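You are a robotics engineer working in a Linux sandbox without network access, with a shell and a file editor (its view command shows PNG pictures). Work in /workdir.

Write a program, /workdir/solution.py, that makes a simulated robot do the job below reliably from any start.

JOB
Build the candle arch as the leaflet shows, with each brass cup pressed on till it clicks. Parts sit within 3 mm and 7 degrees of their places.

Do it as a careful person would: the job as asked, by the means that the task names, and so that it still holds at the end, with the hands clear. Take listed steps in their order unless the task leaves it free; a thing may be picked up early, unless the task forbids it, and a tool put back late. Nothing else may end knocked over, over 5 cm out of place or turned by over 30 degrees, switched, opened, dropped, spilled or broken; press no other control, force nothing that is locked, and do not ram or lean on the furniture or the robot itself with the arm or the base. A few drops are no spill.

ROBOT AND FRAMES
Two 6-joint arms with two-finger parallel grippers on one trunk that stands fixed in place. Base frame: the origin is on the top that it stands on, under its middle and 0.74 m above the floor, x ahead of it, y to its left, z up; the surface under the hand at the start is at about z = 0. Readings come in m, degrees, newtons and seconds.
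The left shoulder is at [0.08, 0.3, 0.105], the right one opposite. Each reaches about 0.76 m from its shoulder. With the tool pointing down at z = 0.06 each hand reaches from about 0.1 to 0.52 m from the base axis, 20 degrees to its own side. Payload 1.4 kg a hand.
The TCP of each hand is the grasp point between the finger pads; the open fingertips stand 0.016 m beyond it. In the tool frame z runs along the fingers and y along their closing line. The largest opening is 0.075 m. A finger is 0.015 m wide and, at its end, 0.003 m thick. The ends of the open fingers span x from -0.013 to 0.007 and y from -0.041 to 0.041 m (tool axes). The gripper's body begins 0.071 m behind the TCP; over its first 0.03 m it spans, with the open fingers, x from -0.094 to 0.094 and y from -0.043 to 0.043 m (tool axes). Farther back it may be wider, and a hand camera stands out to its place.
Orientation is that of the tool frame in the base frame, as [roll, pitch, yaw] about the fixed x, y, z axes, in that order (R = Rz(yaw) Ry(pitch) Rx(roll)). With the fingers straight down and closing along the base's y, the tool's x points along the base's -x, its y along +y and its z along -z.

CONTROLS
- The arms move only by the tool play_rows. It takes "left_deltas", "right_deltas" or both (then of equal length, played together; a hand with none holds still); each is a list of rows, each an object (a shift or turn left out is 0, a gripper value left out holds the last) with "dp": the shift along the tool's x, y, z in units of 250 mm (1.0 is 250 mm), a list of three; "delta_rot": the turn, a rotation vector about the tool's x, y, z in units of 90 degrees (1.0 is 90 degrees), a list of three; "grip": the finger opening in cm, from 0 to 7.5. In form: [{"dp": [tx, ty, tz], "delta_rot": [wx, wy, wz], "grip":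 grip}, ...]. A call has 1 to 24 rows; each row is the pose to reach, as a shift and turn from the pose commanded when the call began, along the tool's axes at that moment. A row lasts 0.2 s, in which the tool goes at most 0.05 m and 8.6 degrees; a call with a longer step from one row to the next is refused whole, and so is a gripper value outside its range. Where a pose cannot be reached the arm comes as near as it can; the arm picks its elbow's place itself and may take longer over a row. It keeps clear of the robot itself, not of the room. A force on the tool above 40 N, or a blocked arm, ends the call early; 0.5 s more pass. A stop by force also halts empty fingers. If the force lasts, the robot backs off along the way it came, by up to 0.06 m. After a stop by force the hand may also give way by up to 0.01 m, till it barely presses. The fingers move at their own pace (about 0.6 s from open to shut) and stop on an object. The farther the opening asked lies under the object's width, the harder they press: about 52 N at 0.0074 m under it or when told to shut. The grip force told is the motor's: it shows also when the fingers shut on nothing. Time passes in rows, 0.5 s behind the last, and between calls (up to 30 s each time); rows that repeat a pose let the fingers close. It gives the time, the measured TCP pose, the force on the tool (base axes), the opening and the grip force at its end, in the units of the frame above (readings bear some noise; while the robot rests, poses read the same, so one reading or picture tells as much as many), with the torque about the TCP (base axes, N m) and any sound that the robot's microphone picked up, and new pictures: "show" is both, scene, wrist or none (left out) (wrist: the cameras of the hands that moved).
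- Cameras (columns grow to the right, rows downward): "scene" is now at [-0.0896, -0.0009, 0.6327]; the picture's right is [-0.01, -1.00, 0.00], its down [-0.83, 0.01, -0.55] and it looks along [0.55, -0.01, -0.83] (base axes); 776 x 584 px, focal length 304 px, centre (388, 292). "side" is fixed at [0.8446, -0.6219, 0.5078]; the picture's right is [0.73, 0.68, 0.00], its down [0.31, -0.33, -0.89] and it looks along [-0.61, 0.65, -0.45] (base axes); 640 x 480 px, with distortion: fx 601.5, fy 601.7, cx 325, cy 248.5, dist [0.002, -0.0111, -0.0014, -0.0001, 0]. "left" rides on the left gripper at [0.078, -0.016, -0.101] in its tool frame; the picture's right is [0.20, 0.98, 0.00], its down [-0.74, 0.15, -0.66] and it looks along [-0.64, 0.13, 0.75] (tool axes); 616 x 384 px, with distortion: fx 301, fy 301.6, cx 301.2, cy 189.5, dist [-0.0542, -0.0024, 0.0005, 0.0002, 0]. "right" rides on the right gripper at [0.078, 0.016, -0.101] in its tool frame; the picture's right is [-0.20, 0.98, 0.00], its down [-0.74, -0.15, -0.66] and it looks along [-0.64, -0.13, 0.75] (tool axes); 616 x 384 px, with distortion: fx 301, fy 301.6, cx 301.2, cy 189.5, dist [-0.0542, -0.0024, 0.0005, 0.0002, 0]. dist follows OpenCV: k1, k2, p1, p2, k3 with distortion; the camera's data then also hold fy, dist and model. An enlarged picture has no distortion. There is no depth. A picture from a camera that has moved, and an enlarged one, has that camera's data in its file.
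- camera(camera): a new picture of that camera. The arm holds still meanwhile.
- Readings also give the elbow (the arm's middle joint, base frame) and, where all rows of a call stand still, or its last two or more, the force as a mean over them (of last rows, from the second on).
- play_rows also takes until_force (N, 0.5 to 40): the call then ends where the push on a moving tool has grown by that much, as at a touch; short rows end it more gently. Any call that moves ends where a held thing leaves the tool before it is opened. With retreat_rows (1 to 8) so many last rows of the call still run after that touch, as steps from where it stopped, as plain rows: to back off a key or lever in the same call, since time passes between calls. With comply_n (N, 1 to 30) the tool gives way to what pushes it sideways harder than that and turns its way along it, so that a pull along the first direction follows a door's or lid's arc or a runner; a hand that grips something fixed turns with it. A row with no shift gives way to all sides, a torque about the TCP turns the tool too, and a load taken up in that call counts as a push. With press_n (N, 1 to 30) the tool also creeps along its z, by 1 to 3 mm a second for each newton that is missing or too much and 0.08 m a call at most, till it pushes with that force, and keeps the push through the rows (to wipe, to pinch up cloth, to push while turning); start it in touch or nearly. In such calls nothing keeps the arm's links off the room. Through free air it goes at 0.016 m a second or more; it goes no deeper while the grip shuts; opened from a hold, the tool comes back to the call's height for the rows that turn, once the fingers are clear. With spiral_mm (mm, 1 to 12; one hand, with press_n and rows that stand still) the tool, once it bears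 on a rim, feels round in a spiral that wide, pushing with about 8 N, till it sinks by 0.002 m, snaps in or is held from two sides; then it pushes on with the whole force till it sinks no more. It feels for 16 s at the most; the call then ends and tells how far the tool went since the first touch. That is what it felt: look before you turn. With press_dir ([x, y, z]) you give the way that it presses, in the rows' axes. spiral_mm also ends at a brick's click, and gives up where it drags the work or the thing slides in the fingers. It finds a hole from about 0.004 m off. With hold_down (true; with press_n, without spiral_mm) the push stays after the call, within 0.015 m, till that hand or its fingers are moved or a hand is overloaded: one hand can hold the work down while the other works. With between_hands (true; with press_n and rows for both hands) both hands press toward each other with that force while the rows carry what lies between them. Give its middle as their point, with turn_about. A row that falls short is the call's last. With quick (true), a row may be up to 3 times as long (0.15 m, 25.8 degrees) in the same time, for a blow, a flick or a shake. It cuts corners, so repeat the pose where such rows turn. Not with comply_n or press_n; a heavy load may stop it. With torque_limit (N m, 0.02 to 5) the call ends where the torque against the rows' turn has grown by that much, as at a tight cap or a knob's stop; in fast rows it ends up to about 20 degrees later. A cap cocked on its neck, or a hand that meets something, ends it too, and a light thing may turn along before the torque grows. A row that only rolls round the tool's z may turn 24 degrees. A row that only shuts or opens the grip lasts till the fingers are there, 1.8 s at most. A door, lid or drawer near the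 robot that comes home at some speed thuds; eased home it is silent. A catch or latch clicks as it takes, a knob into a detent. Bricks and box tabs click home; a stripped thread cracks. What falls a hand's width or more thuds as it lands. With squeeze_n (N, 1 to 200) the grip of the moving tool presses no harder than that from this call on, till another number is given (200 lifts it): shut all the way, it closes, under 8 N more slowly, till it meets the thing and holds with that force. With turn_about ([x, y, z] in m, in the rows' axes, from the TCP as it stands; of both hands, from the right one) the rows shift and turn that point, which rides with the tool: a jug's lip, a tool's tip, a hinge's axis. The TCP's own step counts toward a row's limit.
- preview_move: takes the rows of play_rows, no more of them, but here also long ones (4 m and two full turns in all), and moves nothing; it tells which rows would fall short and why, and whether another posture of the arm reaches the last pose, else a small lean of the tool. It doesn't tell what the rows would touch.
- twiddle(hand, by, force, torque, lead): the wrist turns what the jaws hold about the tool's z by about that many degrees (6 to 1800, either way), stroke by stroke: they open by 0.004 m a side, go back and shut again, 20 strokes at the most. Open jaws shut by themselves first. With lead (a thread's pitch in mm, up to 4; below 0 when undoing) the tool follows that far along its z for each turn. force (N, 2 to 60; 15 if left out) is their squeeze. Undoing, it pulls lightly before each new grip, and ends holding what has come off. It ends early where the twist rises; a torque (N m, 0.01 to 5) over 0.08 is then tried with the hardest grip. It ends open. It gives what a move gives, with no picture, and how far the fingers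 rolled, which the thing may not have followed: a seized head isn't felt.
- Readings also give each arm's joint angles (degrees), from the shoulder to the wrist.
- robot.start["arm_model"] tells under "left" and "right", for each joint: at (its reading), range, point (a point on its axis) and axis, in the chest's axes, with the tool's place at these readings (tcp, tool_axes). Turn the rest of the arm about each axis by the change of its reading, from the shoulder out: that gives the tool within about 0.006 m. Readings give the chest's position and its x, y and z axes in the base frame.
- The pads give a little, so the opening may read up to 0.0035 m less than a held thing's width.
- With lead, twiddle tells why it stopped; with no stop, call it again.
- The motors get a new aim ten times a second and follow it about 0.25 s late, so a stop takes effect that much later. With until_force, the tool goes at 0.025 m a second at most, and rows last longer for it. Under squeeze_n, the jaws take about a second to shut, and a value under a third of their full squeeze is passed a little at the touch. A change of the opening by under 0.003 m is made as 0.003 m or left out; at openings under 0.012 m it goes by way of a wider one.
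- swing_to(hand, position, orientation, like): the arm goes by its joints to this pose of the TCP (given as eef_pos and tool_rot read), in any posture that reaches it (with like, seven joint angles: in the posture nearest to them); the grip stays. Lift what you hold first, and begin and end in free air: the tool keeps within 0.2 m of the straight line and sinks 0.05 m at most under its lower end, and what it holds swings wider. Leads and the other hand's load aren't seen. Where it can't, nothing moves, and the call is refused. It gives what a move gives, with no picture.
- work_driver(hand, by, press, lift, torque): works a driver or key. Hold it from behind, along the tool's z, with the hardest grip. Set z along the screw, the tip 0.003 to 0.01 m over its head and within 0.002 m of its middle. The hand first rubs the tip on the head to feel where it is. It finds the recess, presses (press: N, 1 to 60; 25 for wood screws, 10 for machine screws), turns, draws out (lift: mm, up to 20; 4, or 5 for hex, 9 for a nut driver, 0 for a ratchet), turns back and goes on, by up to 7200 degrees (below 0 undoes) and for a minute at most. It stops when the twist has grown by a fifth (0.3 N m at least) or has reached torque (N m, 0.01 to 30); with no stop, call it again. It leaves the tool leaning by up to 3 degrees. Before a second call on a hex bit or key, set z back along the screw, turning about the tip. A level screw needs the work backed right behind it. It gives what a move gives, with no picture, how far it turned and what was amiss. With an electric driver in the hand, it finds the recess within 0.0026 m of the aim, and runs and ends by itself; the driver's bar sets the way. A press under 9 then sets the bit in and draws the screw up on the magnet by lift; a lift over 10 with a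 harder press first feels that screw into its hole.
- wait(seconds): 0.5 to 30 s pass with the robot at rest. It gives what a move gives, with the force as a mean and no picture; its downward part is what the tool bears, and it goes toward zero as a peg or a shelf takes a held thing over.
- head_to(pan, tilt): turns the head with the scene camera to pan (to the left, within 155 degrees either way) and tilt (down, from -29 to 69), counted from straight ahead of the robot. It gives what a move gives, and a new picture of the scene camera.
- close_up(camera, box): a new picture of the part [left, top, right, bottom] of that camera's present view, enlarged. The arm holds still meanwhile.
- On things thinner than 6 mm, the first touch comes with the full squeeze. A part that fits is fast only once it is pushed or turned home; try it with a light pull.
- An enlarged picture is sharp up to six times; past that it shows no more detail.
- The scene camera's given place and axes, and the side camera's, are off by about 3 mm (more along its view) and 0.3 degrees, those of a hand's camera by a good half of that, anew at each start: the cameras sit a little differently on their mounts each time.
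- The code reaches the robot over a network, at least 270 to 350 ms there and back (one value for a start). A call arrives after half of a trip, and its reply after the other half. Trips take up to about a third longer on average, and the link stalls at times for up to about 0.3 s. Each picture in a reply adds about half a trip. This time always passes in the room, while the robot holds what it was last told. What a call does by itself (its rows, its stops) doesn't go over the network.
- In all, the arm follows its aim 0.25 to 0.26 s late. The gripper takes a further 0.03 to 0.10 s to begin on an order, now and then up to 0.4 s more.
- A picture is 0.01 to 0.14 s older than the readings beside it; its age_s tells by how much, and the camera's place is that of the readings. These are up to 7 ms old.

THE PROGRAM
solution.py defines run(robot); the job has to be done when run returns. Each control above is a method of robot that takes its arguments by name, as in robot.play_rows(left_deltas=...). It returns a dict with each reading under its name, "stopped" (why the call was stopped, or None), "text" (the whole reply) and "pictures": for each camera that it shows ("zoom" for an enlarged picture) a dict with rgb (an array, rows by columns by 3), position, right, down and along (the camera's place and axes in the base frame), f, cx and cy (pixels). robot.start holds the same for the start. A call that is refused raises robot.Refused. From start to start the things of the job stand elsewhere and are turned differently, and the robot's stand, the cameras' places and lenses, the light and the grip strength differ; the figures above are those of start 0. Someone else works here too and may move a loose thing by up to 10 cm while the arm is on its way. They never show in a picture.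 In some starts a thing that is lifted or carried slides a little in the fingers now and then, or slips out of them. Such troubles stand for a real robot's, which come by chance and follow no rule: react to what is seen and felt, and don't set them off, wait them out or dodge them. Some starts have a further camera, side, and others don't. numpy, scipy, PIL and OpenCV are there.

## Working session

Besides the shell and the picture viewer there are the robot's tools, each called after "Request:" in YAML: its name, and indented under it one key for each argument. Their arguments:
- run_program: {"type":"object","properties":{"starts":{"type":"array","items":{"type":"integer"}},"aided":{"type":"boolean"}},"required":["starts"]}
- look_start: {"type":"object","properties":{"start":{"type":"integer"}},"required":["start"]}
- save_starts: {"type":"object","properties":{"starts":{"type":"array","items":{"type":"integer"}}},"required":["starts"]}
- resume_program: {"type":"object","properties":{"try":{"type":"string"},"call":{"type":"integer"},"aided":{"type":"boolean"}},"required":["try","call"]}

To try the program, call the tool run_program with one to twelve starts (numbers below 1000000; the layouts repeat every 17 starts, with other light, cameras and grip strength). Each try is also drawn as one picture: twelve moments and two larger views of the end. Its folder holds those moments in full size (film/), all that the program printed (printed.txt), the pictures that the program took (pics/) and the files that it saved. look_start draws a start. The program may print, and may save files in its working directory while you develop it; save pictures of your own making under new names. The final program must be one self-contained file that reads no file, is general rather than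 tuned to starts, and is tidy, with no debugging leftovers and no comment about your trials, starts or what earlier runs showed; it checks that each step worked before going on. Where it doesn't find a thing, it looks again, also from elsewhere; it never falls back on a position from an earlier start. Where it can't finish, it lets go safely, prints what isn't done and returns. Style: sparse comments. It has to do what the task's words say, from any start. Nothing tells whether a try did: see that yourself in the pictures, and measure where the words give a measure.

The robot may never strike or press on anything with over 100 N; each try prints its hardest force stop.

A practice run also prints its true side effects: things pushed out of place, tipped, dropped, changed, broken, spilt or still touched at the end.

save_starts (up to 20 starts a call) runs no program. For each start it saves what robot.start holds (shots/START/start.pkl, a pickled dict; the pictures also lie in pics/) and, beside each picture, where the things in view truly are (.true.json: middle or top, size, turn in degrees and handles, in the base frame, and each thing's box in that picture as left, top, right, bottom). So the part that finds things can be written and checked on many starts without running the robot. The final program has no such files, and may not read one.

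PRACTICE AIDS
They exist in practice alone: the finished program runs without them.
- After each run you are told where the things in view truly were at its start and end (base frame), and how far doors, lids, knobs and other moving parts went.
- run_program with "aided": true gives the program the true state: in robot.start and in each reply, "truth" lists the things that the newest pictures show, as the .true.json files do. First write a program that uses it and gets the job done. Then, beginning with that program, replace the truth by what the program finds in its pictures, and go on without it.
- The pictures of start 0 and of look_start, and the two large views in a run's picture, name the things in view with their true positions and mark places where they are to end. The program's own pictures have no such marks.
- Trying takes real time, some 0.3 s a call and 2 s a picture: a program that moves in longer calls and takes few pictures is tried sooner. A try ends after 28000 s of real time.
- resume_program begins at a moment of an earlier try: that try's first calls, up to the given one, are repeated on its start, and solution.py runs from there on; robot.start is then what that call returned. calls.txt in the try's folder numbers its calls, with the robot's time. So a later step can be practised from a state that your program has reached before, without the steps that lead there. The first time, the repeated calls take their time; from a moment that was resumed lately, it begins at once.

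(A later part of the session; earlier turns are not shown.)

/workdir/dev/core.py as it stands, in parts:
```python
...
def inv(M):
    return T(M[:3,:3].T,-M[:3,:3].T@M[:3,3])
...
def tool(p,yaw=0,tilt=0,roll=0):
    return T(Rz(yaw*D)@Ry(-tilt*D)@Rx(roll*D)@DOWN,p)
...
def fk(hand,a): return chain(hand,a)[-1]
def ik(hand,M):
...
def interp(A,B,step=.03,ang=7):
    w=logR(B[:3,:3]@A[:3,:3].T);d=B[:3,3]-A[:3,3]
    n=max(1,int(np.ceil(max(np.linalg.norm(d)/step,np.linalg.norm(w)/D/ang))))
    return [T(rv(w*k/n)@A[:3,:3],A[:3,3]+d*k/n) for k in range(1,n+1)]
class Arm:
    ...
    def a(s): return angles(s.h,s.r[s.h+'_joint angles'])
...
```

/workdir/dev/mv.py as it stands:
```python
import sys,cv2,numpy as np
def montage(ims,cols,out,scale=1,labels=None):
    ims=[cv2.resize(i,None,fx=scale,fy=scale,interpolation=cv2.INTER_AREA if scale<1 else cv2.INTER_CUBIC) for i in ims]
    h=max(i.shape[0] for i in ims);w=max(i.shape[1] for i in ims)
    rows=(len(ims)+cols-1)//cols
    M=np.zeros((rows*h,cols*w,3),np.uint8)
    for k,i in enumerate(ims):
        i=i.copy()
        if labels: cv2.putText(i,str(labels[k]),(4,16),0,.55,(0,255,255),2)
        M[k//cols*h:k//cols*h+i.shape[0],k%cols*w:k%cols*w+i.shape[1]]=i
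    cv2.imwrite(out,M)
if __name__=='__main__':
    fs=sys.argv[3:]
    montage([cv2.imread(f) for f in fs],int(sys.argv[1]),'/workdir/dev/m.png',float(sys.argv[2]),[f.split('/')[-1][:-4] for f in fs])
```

View /workdir/dev/m.png

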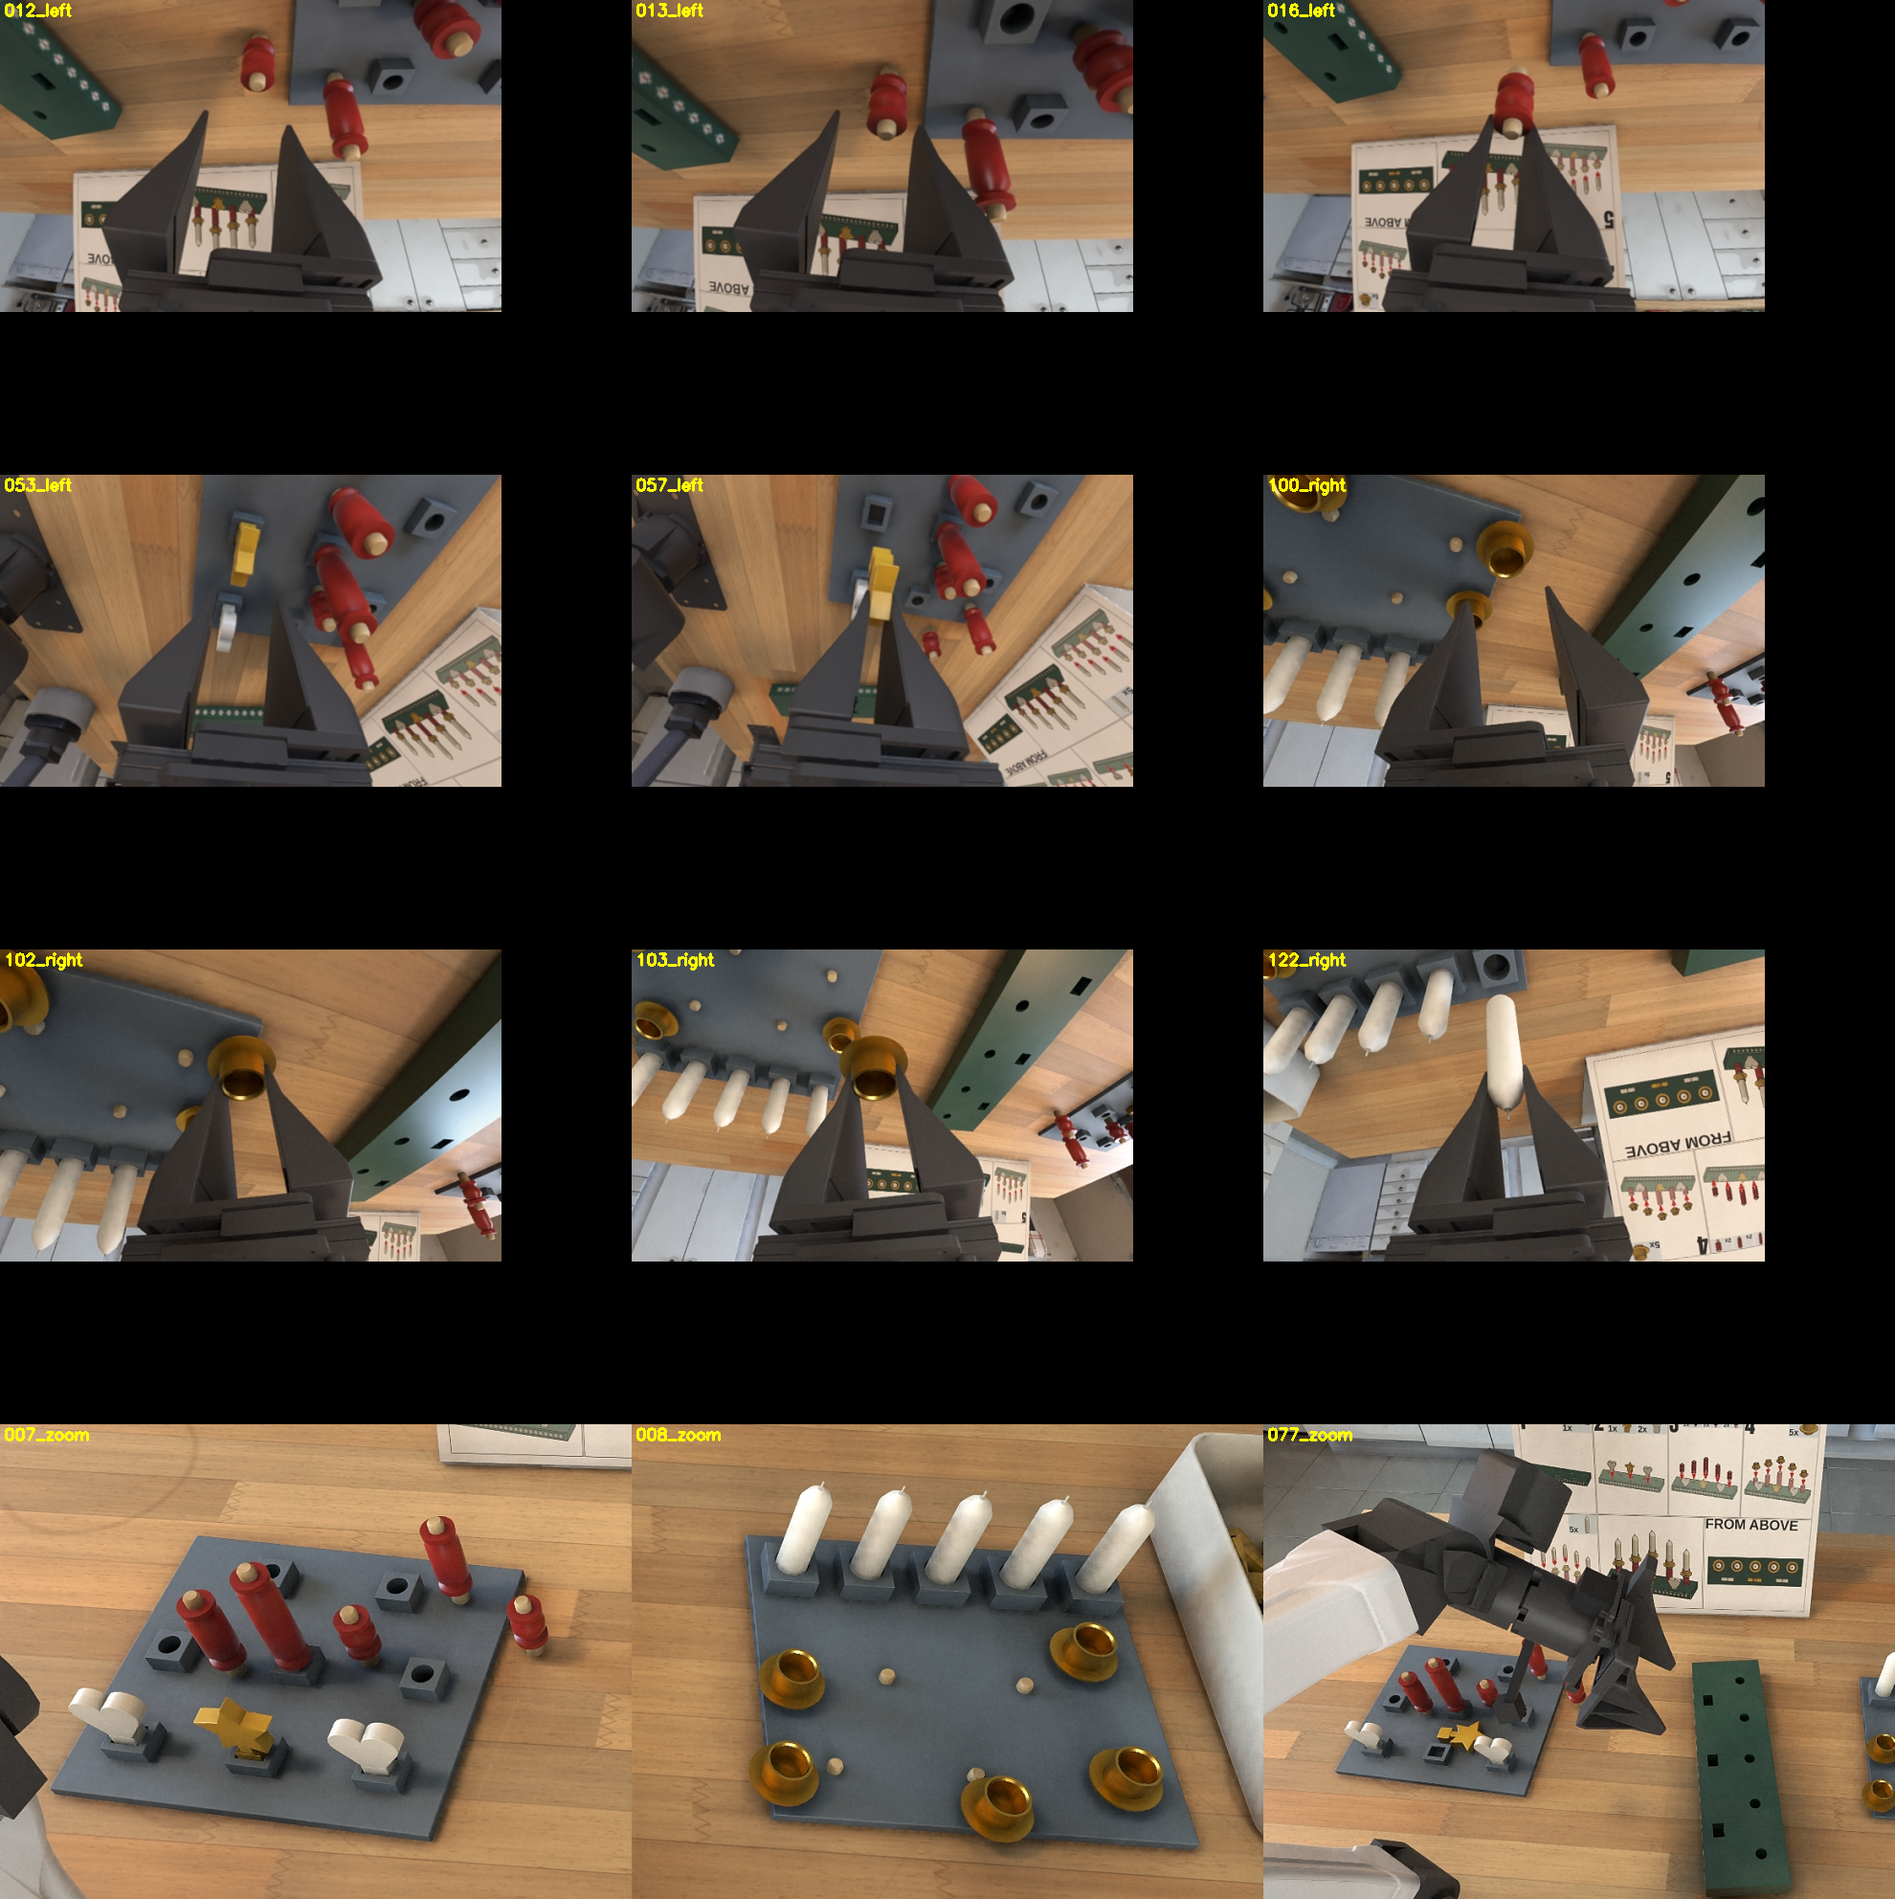

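```bash
cd /workdir; python3 -c "
import sys;sys.path.insert(0,'dev')
from mv import *
ims=[cv2.imread(f'shots/{s}/pics/000_scene.png')[40:480,20:756] for s in range(17)]
montage(ims,4,'dev/m.png',.62,list(range(17)))
ims=[cv2.imread(f'runs/006_start4/pics/{n}_zoom.png') for n in ('058','064','017','105','109','022')]
montage(ims,3,'dev/m1.png',.8)
"
```

```text
(no output)
```

View /workdir/dev/m.png

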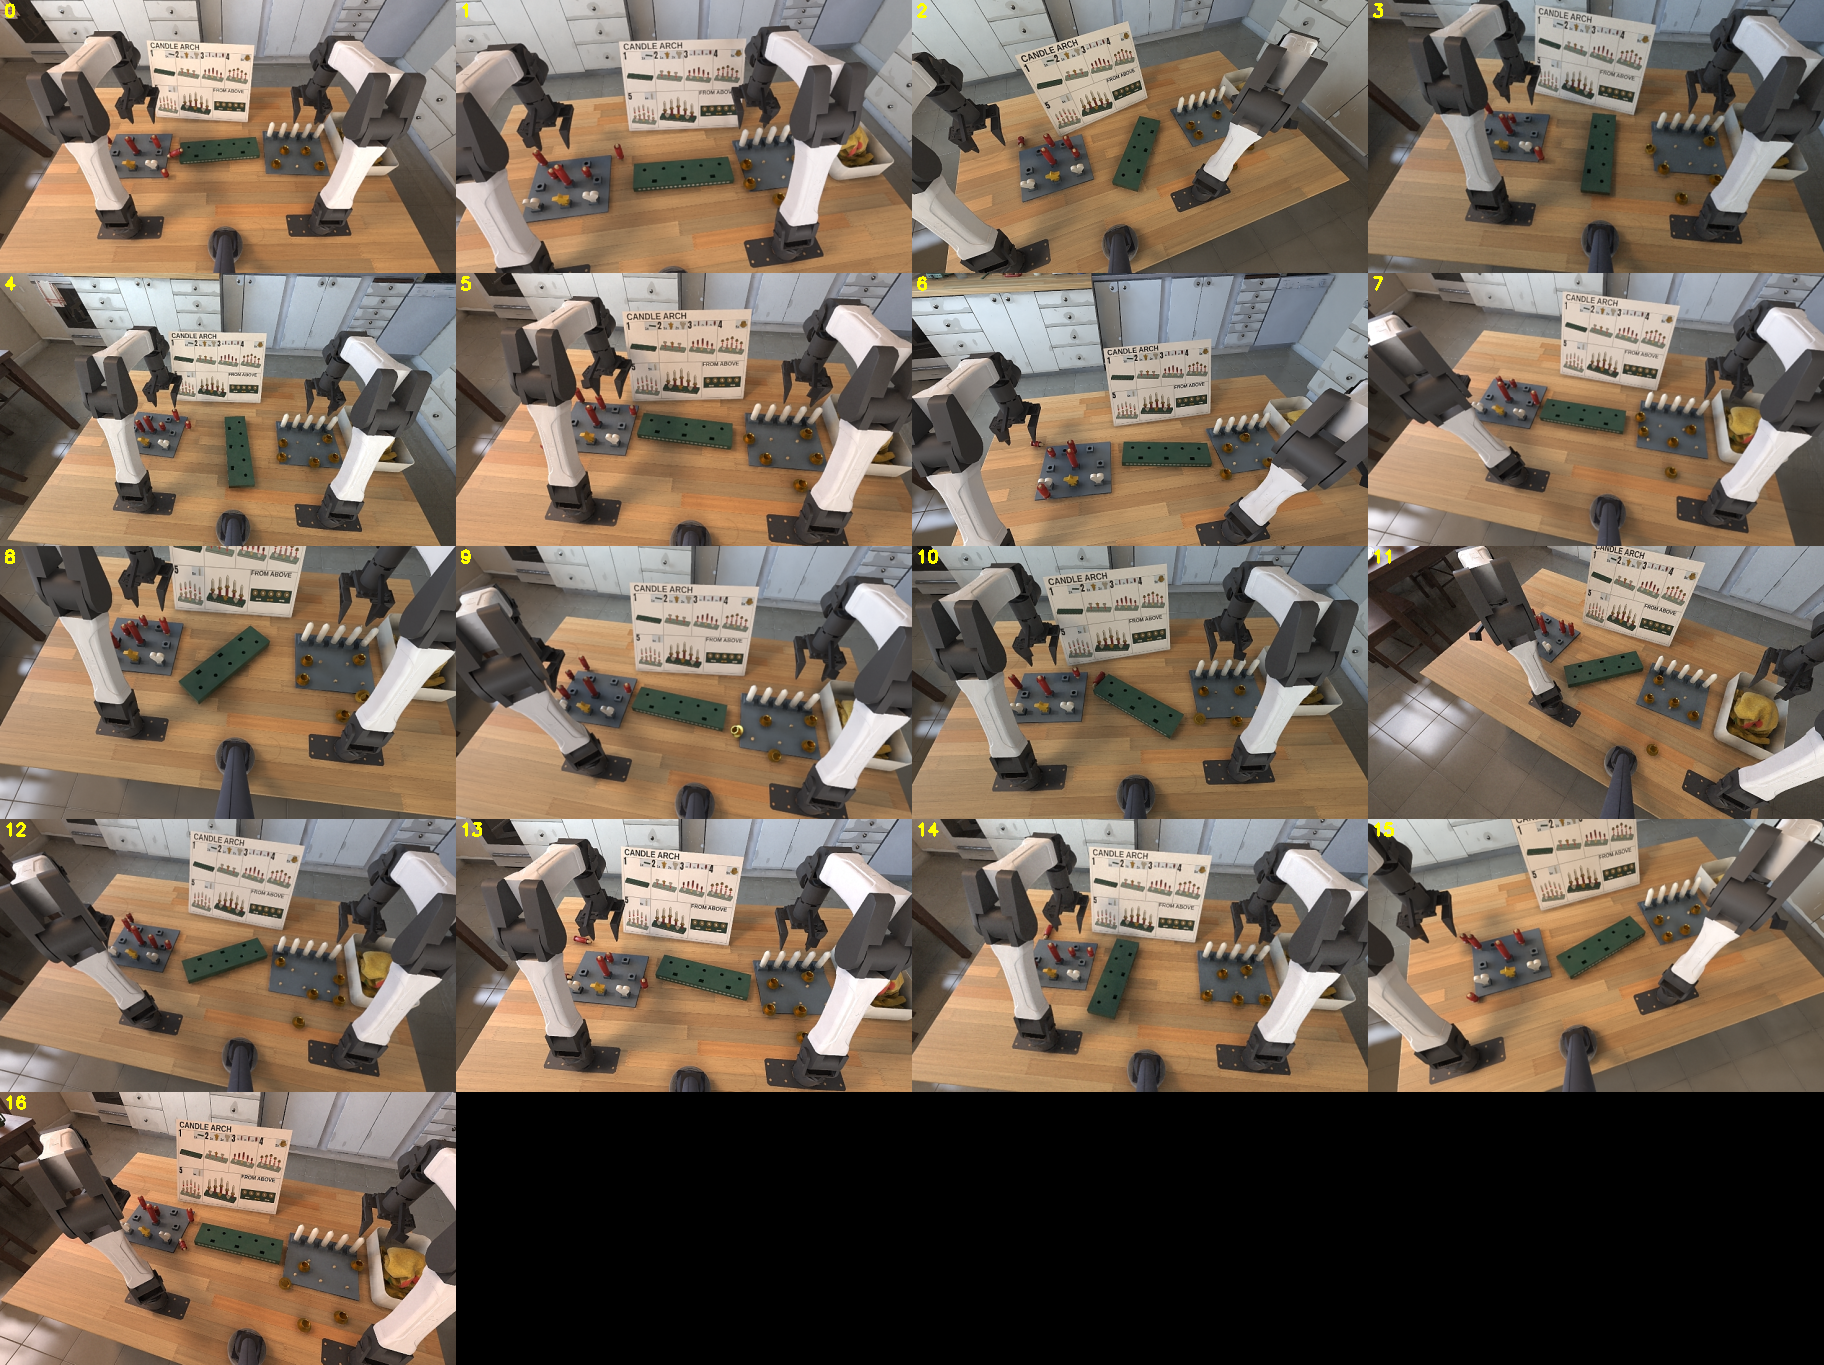

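View /workdir/dev/m1.png

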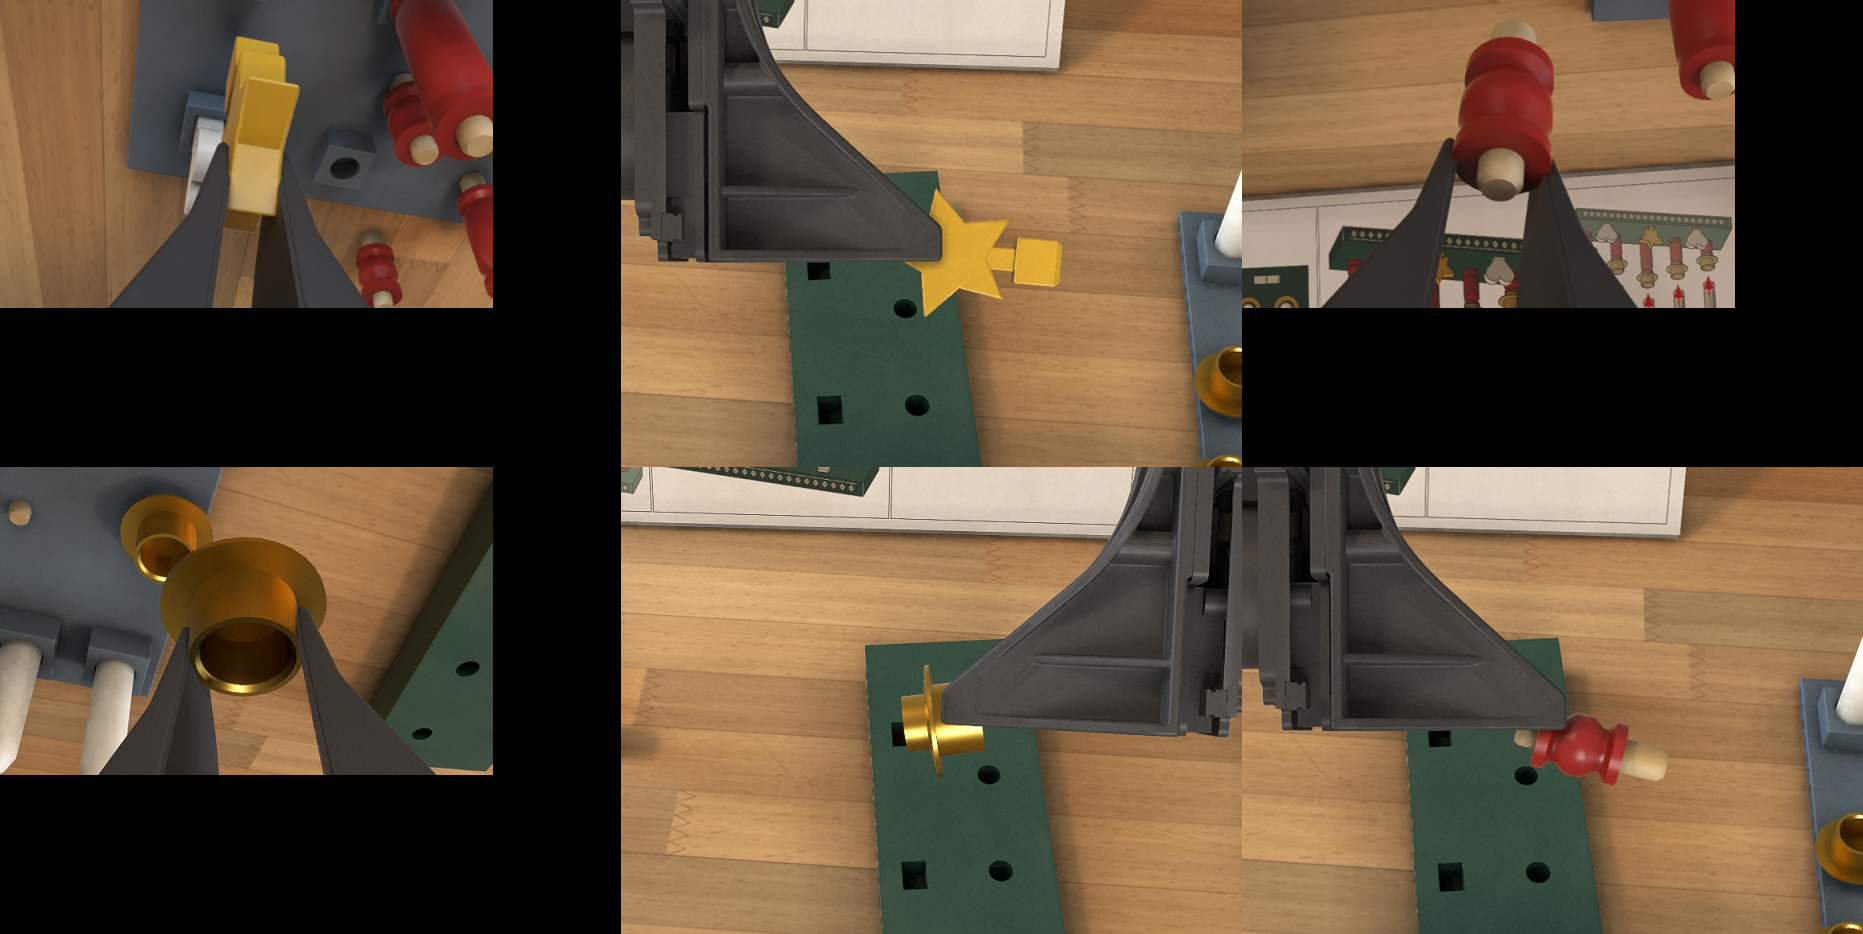

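```bash
mkdir -p /workdir/dev/src; cd /workdir/dev/src
cat > 10_base.py <<'EOF'
"""Builds the candle arch. Lengths are in mm, angles in radians, poses are 4x4 matrices."""
import cv2
import numpy as np
from scipy.optimize import least_squares
from scipy.spatial.transform import Rotation

DEG = np.pi / 180
X, Y, Z = range(3)


class Trouble(Exception):
    """A step that did not work out."""


# ---------------------------------------------------------------- poses

def turn(axis, angle):
    angle = np.asarray(angle, float)
    pose = np.tile(np.eye(4), angle.shape + (1, 1))
    i, j = (axis + 1) % 3, (axis + 2) % 3
    pose[..., i, i] = pose[..., j, j] = np.cos(angle)
    pose[..., j, i] = np.sin(angle)
    pose[..., i, j] = -np.sin(angle)
    return pose


def shift(x=0, y=0, z=0):
    place = np.stack(np.broadcast_arrays(x, y, z), -1)
    pose = np.tile(np.eye(4), place.shape[:-1] + (1, 1))
    pose[..., :3, 3] = place
    return pose


def frame(axes, place):
    pose = shift(*place)
    u, _, v = np.linalg.svd(axes)
    pose[:3, :3] = u @ v
    return pose


def inverse(pose):
    return np.linalg.inv(pose)


def carry(pose, points):
    return np.asarray(points) @ np.swapaxes(pose[..., :3, :3], -1, -2) + pose[..., None, :3, 3]


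def point(pose, x=0, y=0, z=0):
    return pose[..., :3, :] @ np.array([x, y, z, 1.])


def nudged(pose, step):
    """The pose shifted by step[:3] and turned by step[3:] about its own origin, in outer axes."""
    return frame(Rotation.from_rotvec(step[3:]).as_matrix() @ pose[:3, :3], pose[:3, 3] + step[:3])


def offset(a, b):
    """The step that nudges pose a to pose b."""
    spin = Rotation.from_matrix(b[..., :3, :3] @ np.swapaxes(a[..., :3, :3], -1, -2)).as_rotvec()
    return np.concatenate([b[..., :3, 3] - a[..., :3, 3], spin], -1)


def norm(v):
    return np.linalg.norm(v, axis=-1)


def unit(v):
    return v / (norm(v)[..., None] + 1e-12)


def grid(*axes):
    return [a.ravel() for a in np.meshgrid(*axes, indexing='ij')]


def heading(pose, axis=X):
    return np.arctan2(pose[..., 1, axis], pose[..., 0, axis])


def lean(pose):
    return np.arccos(np.clip(pose[..., 2, 2], -1, 1))


# ---------------------------------------------------------------- kinematics

SIDE = {'left': 1, 'right': -1}
JOINT_AXES = (Z, Y, Y, Y, Z, X)
LINKS = ((20, 0, 104.9), (0, 0, 264), (245, 0, 60), (74, 0, 0), (0, 0, 0))
FLANGE = shift(166.3, 0, -44) @ turn(Y, 90 * DEG)
LIMITS = np.array([[-145, -85, -68, -87, -87, -117], [145, 115, 83, 87, 87, 117]]) * DEG
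DOWN = turn(Y, np.pi)


def arm_base(side):
    return np.array([60., 300 * side, 0])


def chain(side, q):
    """Frames of the six joints and of the tool."""
    frames, pose = [], np.eye(4)
    for j, link in enumerate((arm_base(side),) + LINKS):
        pose = pose @ shift(*link) @ turn(JOINT_AXES[j], q[..., j])
        frames.append(pose)
    return frames + [pose @ FLANGE]


def forward(side, q):
    return chain(side, np.asarray(q))[-1]


def solve(side, tool):
    """Joint angles for tool poses; nan where the wrist is out of reach."""
    wrist = tool @ inverse(FLANGE)
    x, y, z = np.moveaxis(wrist[..., :3, 3] - arm_base(side), -1, 0)
    yaw = np.arctan2(y, x)
    w = turn(Z, -yaw) @ wrist
    pitch = np.arctan2(-w[..., 2, 0], w[..., 0, 0])
    out = np.hypot(x, y) - LINKS[0][0] - LINKS[3][0] * np.cos(pitch)
    up = z - LINKS[0][2] + LINKS[3][0] * np.sin(pitch)
    upper, fore, span = LINKS[1][2], np.hypot(LINKS[2][0], LINKS[2][2]), np.hypot(out, up)
    with np.errstate(invalid='ignore'):
        shoulder = np.arctan2(out, up) - np.arccos((upper ** 2 + span ** 2 - fore ** 2) / (2 * upper * span))
        elbow = np.arccos((span ** 2 - upper ** 2 - fore ** 2) / (2 * upper * fore))
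    elbow = elbow - np.arctan2(LINKS[2][0], LINKS[2][2])
    return np.stack([yaw, shoulder, elbow, pitch - shoulder - elbow, np.arcsin(np.clip(w[..., 1, 0], -1, 1)),
                     np.arctan2(-w[..., 1, 2], w[..., 1, 1])], -1)


def jacobian(side, q, at):
    frames = chain(side, q)
    axes = np.array([f[:3, a] for f, a in zip(frames, JOINT_AXES)])
    return np.hstack([np.cross(axes, [at - f[:3, 3] for f in frames[:6]]), axes]).T


def camera_mount(side):
    right = unit(np.array([.2 * side, .98, 0]))
    along = np.array([-.64, .13 * side, .75])
    along = unit(along - right * (along @ right))
    return frame(np.c_[right, np.cross(along, right), along], (78, -16 * side, -101))
EOF
cat > /workdir/dev/build.py <<'EOF'
import glob,sys
src='\n\n'.join(open(f).read().rstrip('\n')+'\n' for f in sorted(glob.glob('/workdir/dev/src/*.py')))
open('/workdir/dev/arch.py','w').write(src)
if 'final' in sys.argv: open('/workdir/solution.py','w').write(src)
print(src.count('\n'),'lines')
EOF
cat > /workdir/dev/rec.py <<'EOF'
import pickle,cv2,numpy as np,time
def pack(r):
    r=dict(r);P={}
    for k,p in r.get('pictures',{}).items():
        p=dict(p);p['rgb']=cv2.imencode('.png',p['rgb'],[cv2.IMWRITE_PNG_COMPRESSION,1])[1];P[k]=p
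    r['pictures']=P;return r
def unpack(r):
    r=dict(r);r['pictures']={k:dict(p,rgb=cv2.imdecode(p['rgb'],1)) for k,p in r['pictures'].items()};return r
class Rec:
    def __init__(s,robot):
        s._r=robot;s.start=robot.start;s.Refused=robot.Refused;s.f=open('log.pkl','wb');s.tag='';s.n=0
        s.put('start',{},robot.start)
    def put(s,n,kw,r): pickle.dump((n,kw,pack(r) if isinstance(r,dict) else r,s.tag),s.f);s.f.flush()
    def __getattr__(s,n):
        def call(**kw):
            s.n+=1
            try: r=getattr(s._r,n)(**kw)
            except s.Refused as e:
                s.put(n,kw,str(e));raise
            s.put(n,kw,r);return r
        return call
def load(path,raw=False):
    L=[];f=open(path if path.endswith('.pkl') else path+'/log.pkl','rb')
    while True:
        try: n,kw,r,t=pickle.load(f)
        except (EOFError,pickle.UnpicklingError): return L
        L.append((n,kw,unpack(r) if isinstance(r,dict) and not raw else r,t))
EOF
cd /workdir; python3 dev/build.py; python3 - <<'EOF'
import sys;sys.path.insert(0,'/workdir/dev')
import arch as A, core as C, numpy as np, pickle
q=np.array([.3,.2,.1,.9,.2,.5])
print(np.abs(A.forward(1,q)[:3,3]-C.fk('left',q)[:3,3]*1000).max(), np.abs(A.solve(1,A.forward(1,q))-q).max())
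st=pickle.load(open('shots/0/start.pkl','rb'))
print({k:v for k,v in st.items() if k not in('pictures','text','arm_model')})
print({k:v for k,v in st['pictures']['left'].items() if k!='rgb'})
# dead band
for s in (4,5,8):
  L=pickle.load(open(f'runs/004_start{s}/log.pkl','rb'))
  for h in ('left','right'):
    prev=None;R=[]
    for t,hh,c,r in L:
        if hh!=h or c is None: continue
        qc=C.ik(h,c);qm=C.ik(h,C.pose(r,h))
        if qc is None: continue
        if prev is not None: R.append(np.r_[qm-prev,qc-qm]/C.D)
        prev=qm
    R=np.array(R)
    print(s,h,' '.join('%5.2f/%5.2f'%(np.median(R[R[:,j]>2,6+j]),np.median(R[R[:,j]<-2,6+j])) for j in range(6)))
EOF
df -h /workdir | tail -1; du -sh runs
```

```text
139 lines
8.526512829121202e-14 3.885780586188048e-16
{'stopped': None, 'time': 0.0, 'left_eef_pos': [0.399, 0.2972, 0.1361], 'left_tool_rot': [-179.7, 0.3, -179.7], 'left_wrist_force': [-0.2, 0.7, 0.5], 'left_wrist_torque': [-0.02, -0.02, -0.03], 'left_finger_gap': 0.0751, 'left_grip_force': 0.1, 'left_joint angles': [0.2, 25.1, 0.0, 71.3, 83.4, 89.7, 0.5], 'left_elbow': [0.1922, 0.2991, 0.3439], 'right_eef_pos': [0.397, -0.2974, 0.1315], 'right_tool_rot': [179.7, -0.2, 179.6], 'right_wrist_force': [0.4, 0.5, 0.2], 'right_wrist_torque': [0.0, -0.02, 0.01], 'right_finger_gap': 0.0751, 'right_grip_force': 0.2, 'right_joint angles': [0.2, 24.9, 0.0, 72.7, 82.7, 89.7, 0.5], 'right_elbow': [0.191, -0.2999, 0.3439], 'chest position': [0.0, 0.0, 0.1049], 'chest axes': [[1.0, 0.0, 0.0], [0.0, 1.0, 0.0], [0.0, 0.0, 1.0]], 'head pan, tilt': [-0.8, 56.6]}
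{'position': array([0.3205, 0.2818, 0.2363]), 'right': array([-0.2066,  0.9784, -0.0072]), 'down': array([0.7354, 0.1601, 0.6584]), 'along': array([ 0.6453,  0.1307, -0.7526]), 'f': 301.0, 'cx': 301.2, 'cy': 189.5, 'fy': 301.6, 'dist': array([-0.0542, -0.0024,  0.0005,  0.0002,  0.    ]), 'model': 'radial', 'age_s': 0.042}
4 left  0.05/-0.02  0.16/-0.06  0.10/-0.09  0.23/-0.41  0.35/-0.30  0.30/-0.33
4 right  0.07/-0.04  0.07/-0.21  0.09/-0.09  0.23/ 0.10  0.32/-0.30  0.43/-0.31
5 left -0.02/-0.01  0.21/-0.17  0.14/-0.02  0.34/-0.31  0.30/-0.25  0.23/-0.15
5 right  0.07/-0.11  0.11/-0.03 -0.01/ 0.15  0.19/-0.11  0.33/-0.30  0.26/-0.31
8 left  0.08/-0.05  0.24/-0.18  0.14/-0.29  0.35/-0.04  0.24/-0.25  0.32/-0.33
8 right -0.01/-0.07  0.23/-0.13  0.08/-0.39  0.40/-0.20  0.37/-0.25  0.43/-0.37
/dev/vda        252G  1.7G   80G   3% /
238M	runs
```

```bash
cd /workdir/dev
cat > arm0.py <<'EOF'
from arch import *
SLACK=np.array([.04,.13,.1,.24,.26,.27])*DEG
class Arm:
    def __init__(s,robot,hand):
        s.robot,s.hand,s.side=robot,hand,SIDE[hand];s.zero=np.zeros(6);s.slack=np.zeros(6);s.reading=robot.start;s.goal=s.q
    @property
    def q(s):
        r=s.reading
        return solve(s.side,frame(Rotation.from_euler('xyz',r[s.hand+'_tool_rot'],degrees=True).as_matrix(),np.array(r[s.hand+'_eef_pos'])*1000))+s.zero
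    def rows(s,goals,opening=None):
        back=inverse(forward(s.side,s.goal-s.zero+s.slack));rows=[]
        for g in goals:
            s.slack=np.clip(s.slack+10*(g-s.goal),-SLACK,SLACK);s.goal=g
            d=offset(np.eye(4),back@forward(s.side,g-s.zero+s.slack))
            rows.append({'dp':(d[:3]/250).tolist(),'delta_rot':(d[3:]/(90*DEG)).tolist()})
            if opening is not None: rows[-1]['grip']=opening/10
        return rows
    def play(s,goals,opening=None,show=None,**kw):
        for k in range(0,len(goals),24):
            if show and k+24>=len(goals): kw['show']=show
            s.reading=s.robot.play_rows(**{s.hand+'_deltas':s.rows(goals[k:k+24],opening)},**kw)
            if s.reading['stopped']: print('STOP',s.reading['stopped']);break
        return s.reading
    def path(s,*stops):
        out=[];a=s.goal=s.q
        for b in stops:
            fine=np.linspace(a,b,200);P=forward(s.side,fine);d=offset(P[:-1],P[1:])
            cost=np.r_[0,np.cumsum(np.maximum(norm(d[:,:3])/44,norm(d[:,3:])/(7.2*DEG)))]
            n=max(1,int(np.ceil(cost[-1])))
            out+=[a+(b-a)*np.interp(cost[-1]*k/n,cost,np.linspace(0,1,200)) for k in range(1,n+1)];a=b
        return out
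EOF
cat > ../solution.py <<'EOF'
import sys
sys.path.insert(0,'/workdir/dev')
from arm0 import *
from rec import Rec
def views(side,target,wants):
    az,tilt,roll,dist=grid(np.arange(-100,101,10)*DEG,np.arange(-20,46,5)*DEG,np.arange(-40,41,8)*DEG,np.arange(200,420,20))
    b=target-arm_base(side);a0=np.arctan2(b[1],b[0])
    M=camera_mount(side);ray=unit(np.array([0,-.3,1]))
    tool=shift(*target)@turn(Z,a0+az)@turn(Y,-tilt)@turn(X,roll)@DOWN@shift(*(-(point(M)+dist[:,None]*(M[:3,:3]@ray))).T)
    q=solve(side,tool);P=carry(tool,[[0,40,16],[0,-40,16],[-94,43,-71],[-94,-43,-71],[78,0,-90]])
    ok=((q>LIMITS[0]+5*DEG)&(q<LIMITS[1]-5*DEG)).all(1)&(P[...,2].min(1)>145)&(P[...,0].max(1)<480)&(P[...,0].min(1)>110)
    out=[]
    for w in wants:
        c=((az/DEG-w[0])/20)**2+((tilt/DEG-w[1])/12)**2+((roll/DEG-w[2])/12)**2+((dist-240)/40)**2
        out.append(q[np.where(ok,c,1e9).argmin()])
    return out
def run(robot):
    robot=Rec(robot);arms=[Arm(robot,h) for h in SIDE]
    def both(paths):
        n=max(map(len,paths));paths=[p+[p[-1]]*(n-len(p)) for p in paths]
        for k in range(0,n,24):
            r=robot.play_rows(**{a.hand+'_deltas':a.rows(p[k:k+24]) for a,p in zip(arms,paths)})
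            if r['stopped']: print('STOP',r['stopped'])
        for a in arms: a.reading=r
    high=lambda yaw:np.array([yaw,-10*DEG,0,75*DEG,0,0])
    both([a.path(high(a.q[0]),high(a.side*112*DEG)) for a in arms])
    robot.tag='scene';r=robot.head_to(pan=0,tilt=57);p=r['pictures']['scene']
    cam=frame(np.c_[p['right'],p['down'],p['along']],p['position']*1000)
    for y in (480,160,-160,-480):
        c=point(inverse(cam),290,y,20);u=c[:2]/c[2]*p['f']+[p['cx'],p['cy']];w=p['f']*.3;h=w*.7526
        u=np.clip(u,[w,h],[776-w,584-h])
        robot.tag='tile';robot.close_up(camera='scene',box=[int(u[0]-w),int(u[1]-h),int(u[0]+w),int(u[1]+h)])
    T=robot.start['truth']+r['truth']
    get=lambda n:np.mean([t['centre'] for t in T if t['name']==n],0)*1000
    foot=get('candle arch foot');trays=[get('tall column'),np.array([340,max(t['centre'][1] for t in T if t['name']=='arch candle')*1000-96,0])]
    for a,tray in zip(arms,trays):
        tray[2]=20
        Q=views(a.side,tray,[(70*a.side,5,0),(0,0,0),(-70*a.side,5,0)])+views(a.side,foot,[(-70*a.side,5,-20),(0,30,0),(20,0,25),(75*a.side,5,0)])
        for k,q in enumerate(Q):
            robot.tag=f'{a.hand} view {k}'
            a.play(a.path(*([high(q[0])] if k==0 else []),q),show='wrist')
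            if k==1:
                robot.tag=f'{a.hand} open';robot.close_up(camera=a.hand,box=[120,110,490,340])
            if k==4:
                for g in (0,36):
                    robot.tag=f'{a.hand} gap {g}';a.play([a.goal],opening=g);robot.close_up(camera=a.hand,box=[120,110,490,340])
        robot.tag='servo'
        for d in ([2,0,0],[0,-1.5,0],[0,0,15],[0,0,-15],[-1,1,0]):
            want=shift(*d)@forward(a.side,a.q);e=[]
            for i in range(2):
                a.play(a.path(solve(a.side,want)));e.append(offset(want,forward(a.side,a.q))[:3].round(1))
            print(a.hand,d,*e)
        a.play(a.path(high(a.q[0]),high(a.side*112*DEG)))
EOF
```

```text
(no output)
```

Request:
run_program:
  starts: [0,2]
  aided: true

```text
start 0: the program ran to its end; ended at 100 s after 56 calls; force stops 0; side effects: none; picture: runs/008_start0/film.png
truly, at the start (base frame, m): candle arch foot middle [0.35, 0.021, 0.014], turned -85.0 degrees; short column middle [0.396, 0.473, 0.027], turned 143.0 degrees; medium column middle [0.328, 0.192, 0.029], turned 3.0 degrees; tall column middle [0.34, 0.345, 0.06], turned -90.0 degrees; medium column middle [0.367, 0.265, 0.047], turned 146.0 degrees; short column middle [0.239, 0.215, 0.027], turned 50.0 degrees; wooden heart middle [0.272, 0.425, 0.034], turned -90.0 degrees; wooden star middle [0.272, 0.345, 0.039], turned -90.0 degrees; wooden heart middle [0.272, 0.265, 0.034], turned -90.0 degrees; arch candle middle [0.422, -0.187, 0.052], turned -93.0 degrees; arch candle middle [0.419, -0.235, 0.052], turned -93.0 degrees; arch candle middle [0.417, -0.283, 0.052], turned -93.0 degrees; arch candle middle [0.414, -0.331, 0.052], turned -93.0 degrees; arch candle middle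 [0.412, -0.379, 0.052], turned -93.0 degrees; brass candle cup middle [0.279, -0.194, 0.022], turned -93.0 degrees; brass candle cup middle [0.16, -0.371, 0.014], turned -97.0 degrees
truly, at the end (base frame, m): candle arch foot middle [0.35, 0.021, 0.014], turned -85.0 degrees; short column middle [0.396, 0.473, 0.027], turned 143.0 degrees; medium column middle [0.328, 0.192, 0.029], turned 3.0 degrees; tall column middle [0.34, 0.345, 0.06], turned -90.0 degrees; medium column middle [0.367, 0.265, 0.047], turned 146.0 degrees; short column middle [0.239, 0.215, 0.027], turned 50.0 degrees; wooden heart middle [0.272, 0.425, 0.034], turned -90.0 degrees; wooden star middle [0.272, 0.345, 0.039], turned -90.0 degrees; wooden heart middle [0.272, 0.265, 0.034], turned -90.0 degrees; arch candle middle [0.422, -0.187, 0.052], turned -93.0 degrees; arch candle middle [0.419, -0.235, 0.052], turned -93.0 degrees; arch candle middle [0.417, -0.283, 0.052], turned -93.0 degrees; arch candle middle [0.414, -0.331, 0.052], turned -93.0 degrees; arch candle middle [0.412, -0.379, 0.052], turned -93.0 degrees; brass candle cup middle [0.279, -0.194, 0.022], turned -93.0 degrees; brass candle cup middle [0.16, -0.371, 0.014], turned -97.0 degrees
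left [2, 0, 0] [-0.1 -0.5  1.4] [ 0.6  0.1 -0.4]
left [0, -1.5, 0] [ 0.   1.1 -0. ] [-0.3  0.2  0.2]
left [0, 0, 15] [-0.  -0.2 -0.9] [-0.4 -0.4  0.7]
left [0, 0, -15] [ 1.3 -0.3 -0. ] [-0.7  0.6  0.8]
left [-1, 1, 0] [ 2.4 -0.7  0.7] [-1.  -0.2 -1.8]
right [2, 0, 0] [-0.2  0.8  1.5] [-0.8 -0.3 -0.8]
right [0, -1.5, 0] [0.8 0.1 0. ] [ 0.4 -0.   0.6]
right [0, 0, 15] [ 0.4 -0.1 -0.5] [1.4 1.4 0.8]
right [0, 0, -15] [-0.9 -1.2 -1.2] [-0.4  0.3  0.4]
right [-1, 1, 0] [ 0.3  0.1 -0.1] [-0.5 -0.5 -0.8]

start 2: the program ran to its end; ended at 104 s after 55 calls; force stops 0; side effects: none; picture: runs/008_start2/film.png
truly, at the start (base frame, m): candle arch foot middle [0.287, -0.16, 0.014], turned -38.0 degrees; short column middle [0.485, 0.252, 0.011], turned -91.0 degrees; medium column middle [0.384, 0.075, 0.047], turned 159.0 degrees; tall column middle [0.34, 0.145, 0.06], turned -90.0 degrees; medium column middle [0.418, 0.138, 0.047], turned 20.0 degrees; short column middle [0.34, 0.06, 0.035], turned -90.0 degrees; wooden heart middle [0.272, 0.225, 0.034], turned -90.0 degrees; wooden star middle [0.272, 0.145, 0.039], turned -90.0 degrees; wooden heart middle [0.272, 0.065, 0.034], turned -90.0 degrees; arch candle middle [0.41, -0.389, 0.052], turned -90.0 degrees; arch candle middle [0.41, -0.437, 0.052], turned -90.0 degrees; arch candle middle [0.41, -0.485, 0.052], turned -90.0 degrees; arch candle middle [0.41, -0.533, 0.052], turned -90.0 degrees; arch candle middle [0.41, -0.581, 0.052], turned -90.0 degrees; brass candle cup middle [0.268, -0.403, 0.022], turned -90.0 degrees; brass candle cup middle [0.11, -0.454, 0.014], turned 88.0 degrees
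truly, at the end (base frame, m): candle arch foot middle [0.287, -0.16, 0.014], turned -38.0 degrees; short column middle [0.485, 0.252, 0.011], turned -91.0 degrees; medium column middle [0.384, 0.075, 0.047], turned 159.0 degrees; tall column middle [0.34, 0.145, 0.06], turned -90.0 degrees; medium column middle [0.418, 0.138, 0.047], turned 20.0 degrees; short column middle [0.34, 0.06, 0.035], turned -90.0 degrees; wooden heart middle [0.272, 0.225, 0.034], turned -90.0 degrees; wooden star middle [0.272, 0.145, 0.039], turned -90.0 degrees; wooden heart middle [0.272, 0.065, 0.034], turned -90.0 degrees; arch candle middle [0.41, -0.389, 0.052], turned -90.0 degrees; arch candle middle [0.41, -0.437, 0.052], turned -90.0 degrees; arch candle middle [0.41, -0.485, 0.052], turned -90.0 degrees; arch candle middle [0.41, -0.533, 0.052], turned -90.0 degrees; arch candle middle [0.41, -0.581, 0.052], turned -90.0 degrees; brass candle cup middle [0.268, -0.403, 0.022], turned -90.0 degrees; brass candle cup middle [0.11, -0.454, 0.014], turned 88.0 degrees
left [2, 0, 0] [ 0.8 -0.1  1.8] [-0.6 -1.  -1. ]
left [0, -1.5, 0] [0.3 0.8 0.7] [-0.5 -0.2 -0.1]
left [0, 0, 15] [ 0.6 -0.6 -0.1] [0.7 0.6 0.2]
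left [0, 0, -15] [ 0.5 -0.4 -1.3] [-0.8  0.5 -0.2]
left [-1, 1, 0] [ 0.2 -1.4  2.2] [-0.1  1.2 -1.4]
right [2, 0, 0] [ 0.3  0.8 -0.4] [0.9 0.4 0. ]
right [0, -1.5, 0] [-1.5 -0.2  0.2] [ 0.3 -0.6 -0. ]
right [0, 0, 15] [-0.4 -0.5 -0.4] [0.9 0.7 0.4]
right [0, 0, -15] [-0.4  0.   0.8] [ 0.  -0.7 -0.8]
right [-1, 1, 0] [-0.5 -0.7 -0.1] [0.8 1.2 0.1]
```

```bash
cd /workdir; ls -la --time-style=full-iso runs/*/log.pkl | tail -3
```

```text
-rw-r--r-- 1 agent agent   151853 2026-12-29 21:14:14.911801747 +0000 runs/007_start5/log.pkl
-rw-r--r-- 1 agent agent 12274718 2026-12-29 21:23:54.354247550 +0000 runs/008_start0/log.pkl
-rw-r--r-- 1 agent agent 12747186 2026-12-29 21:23:55.597873136 +0000 runs/008_start2/log.pkl
```

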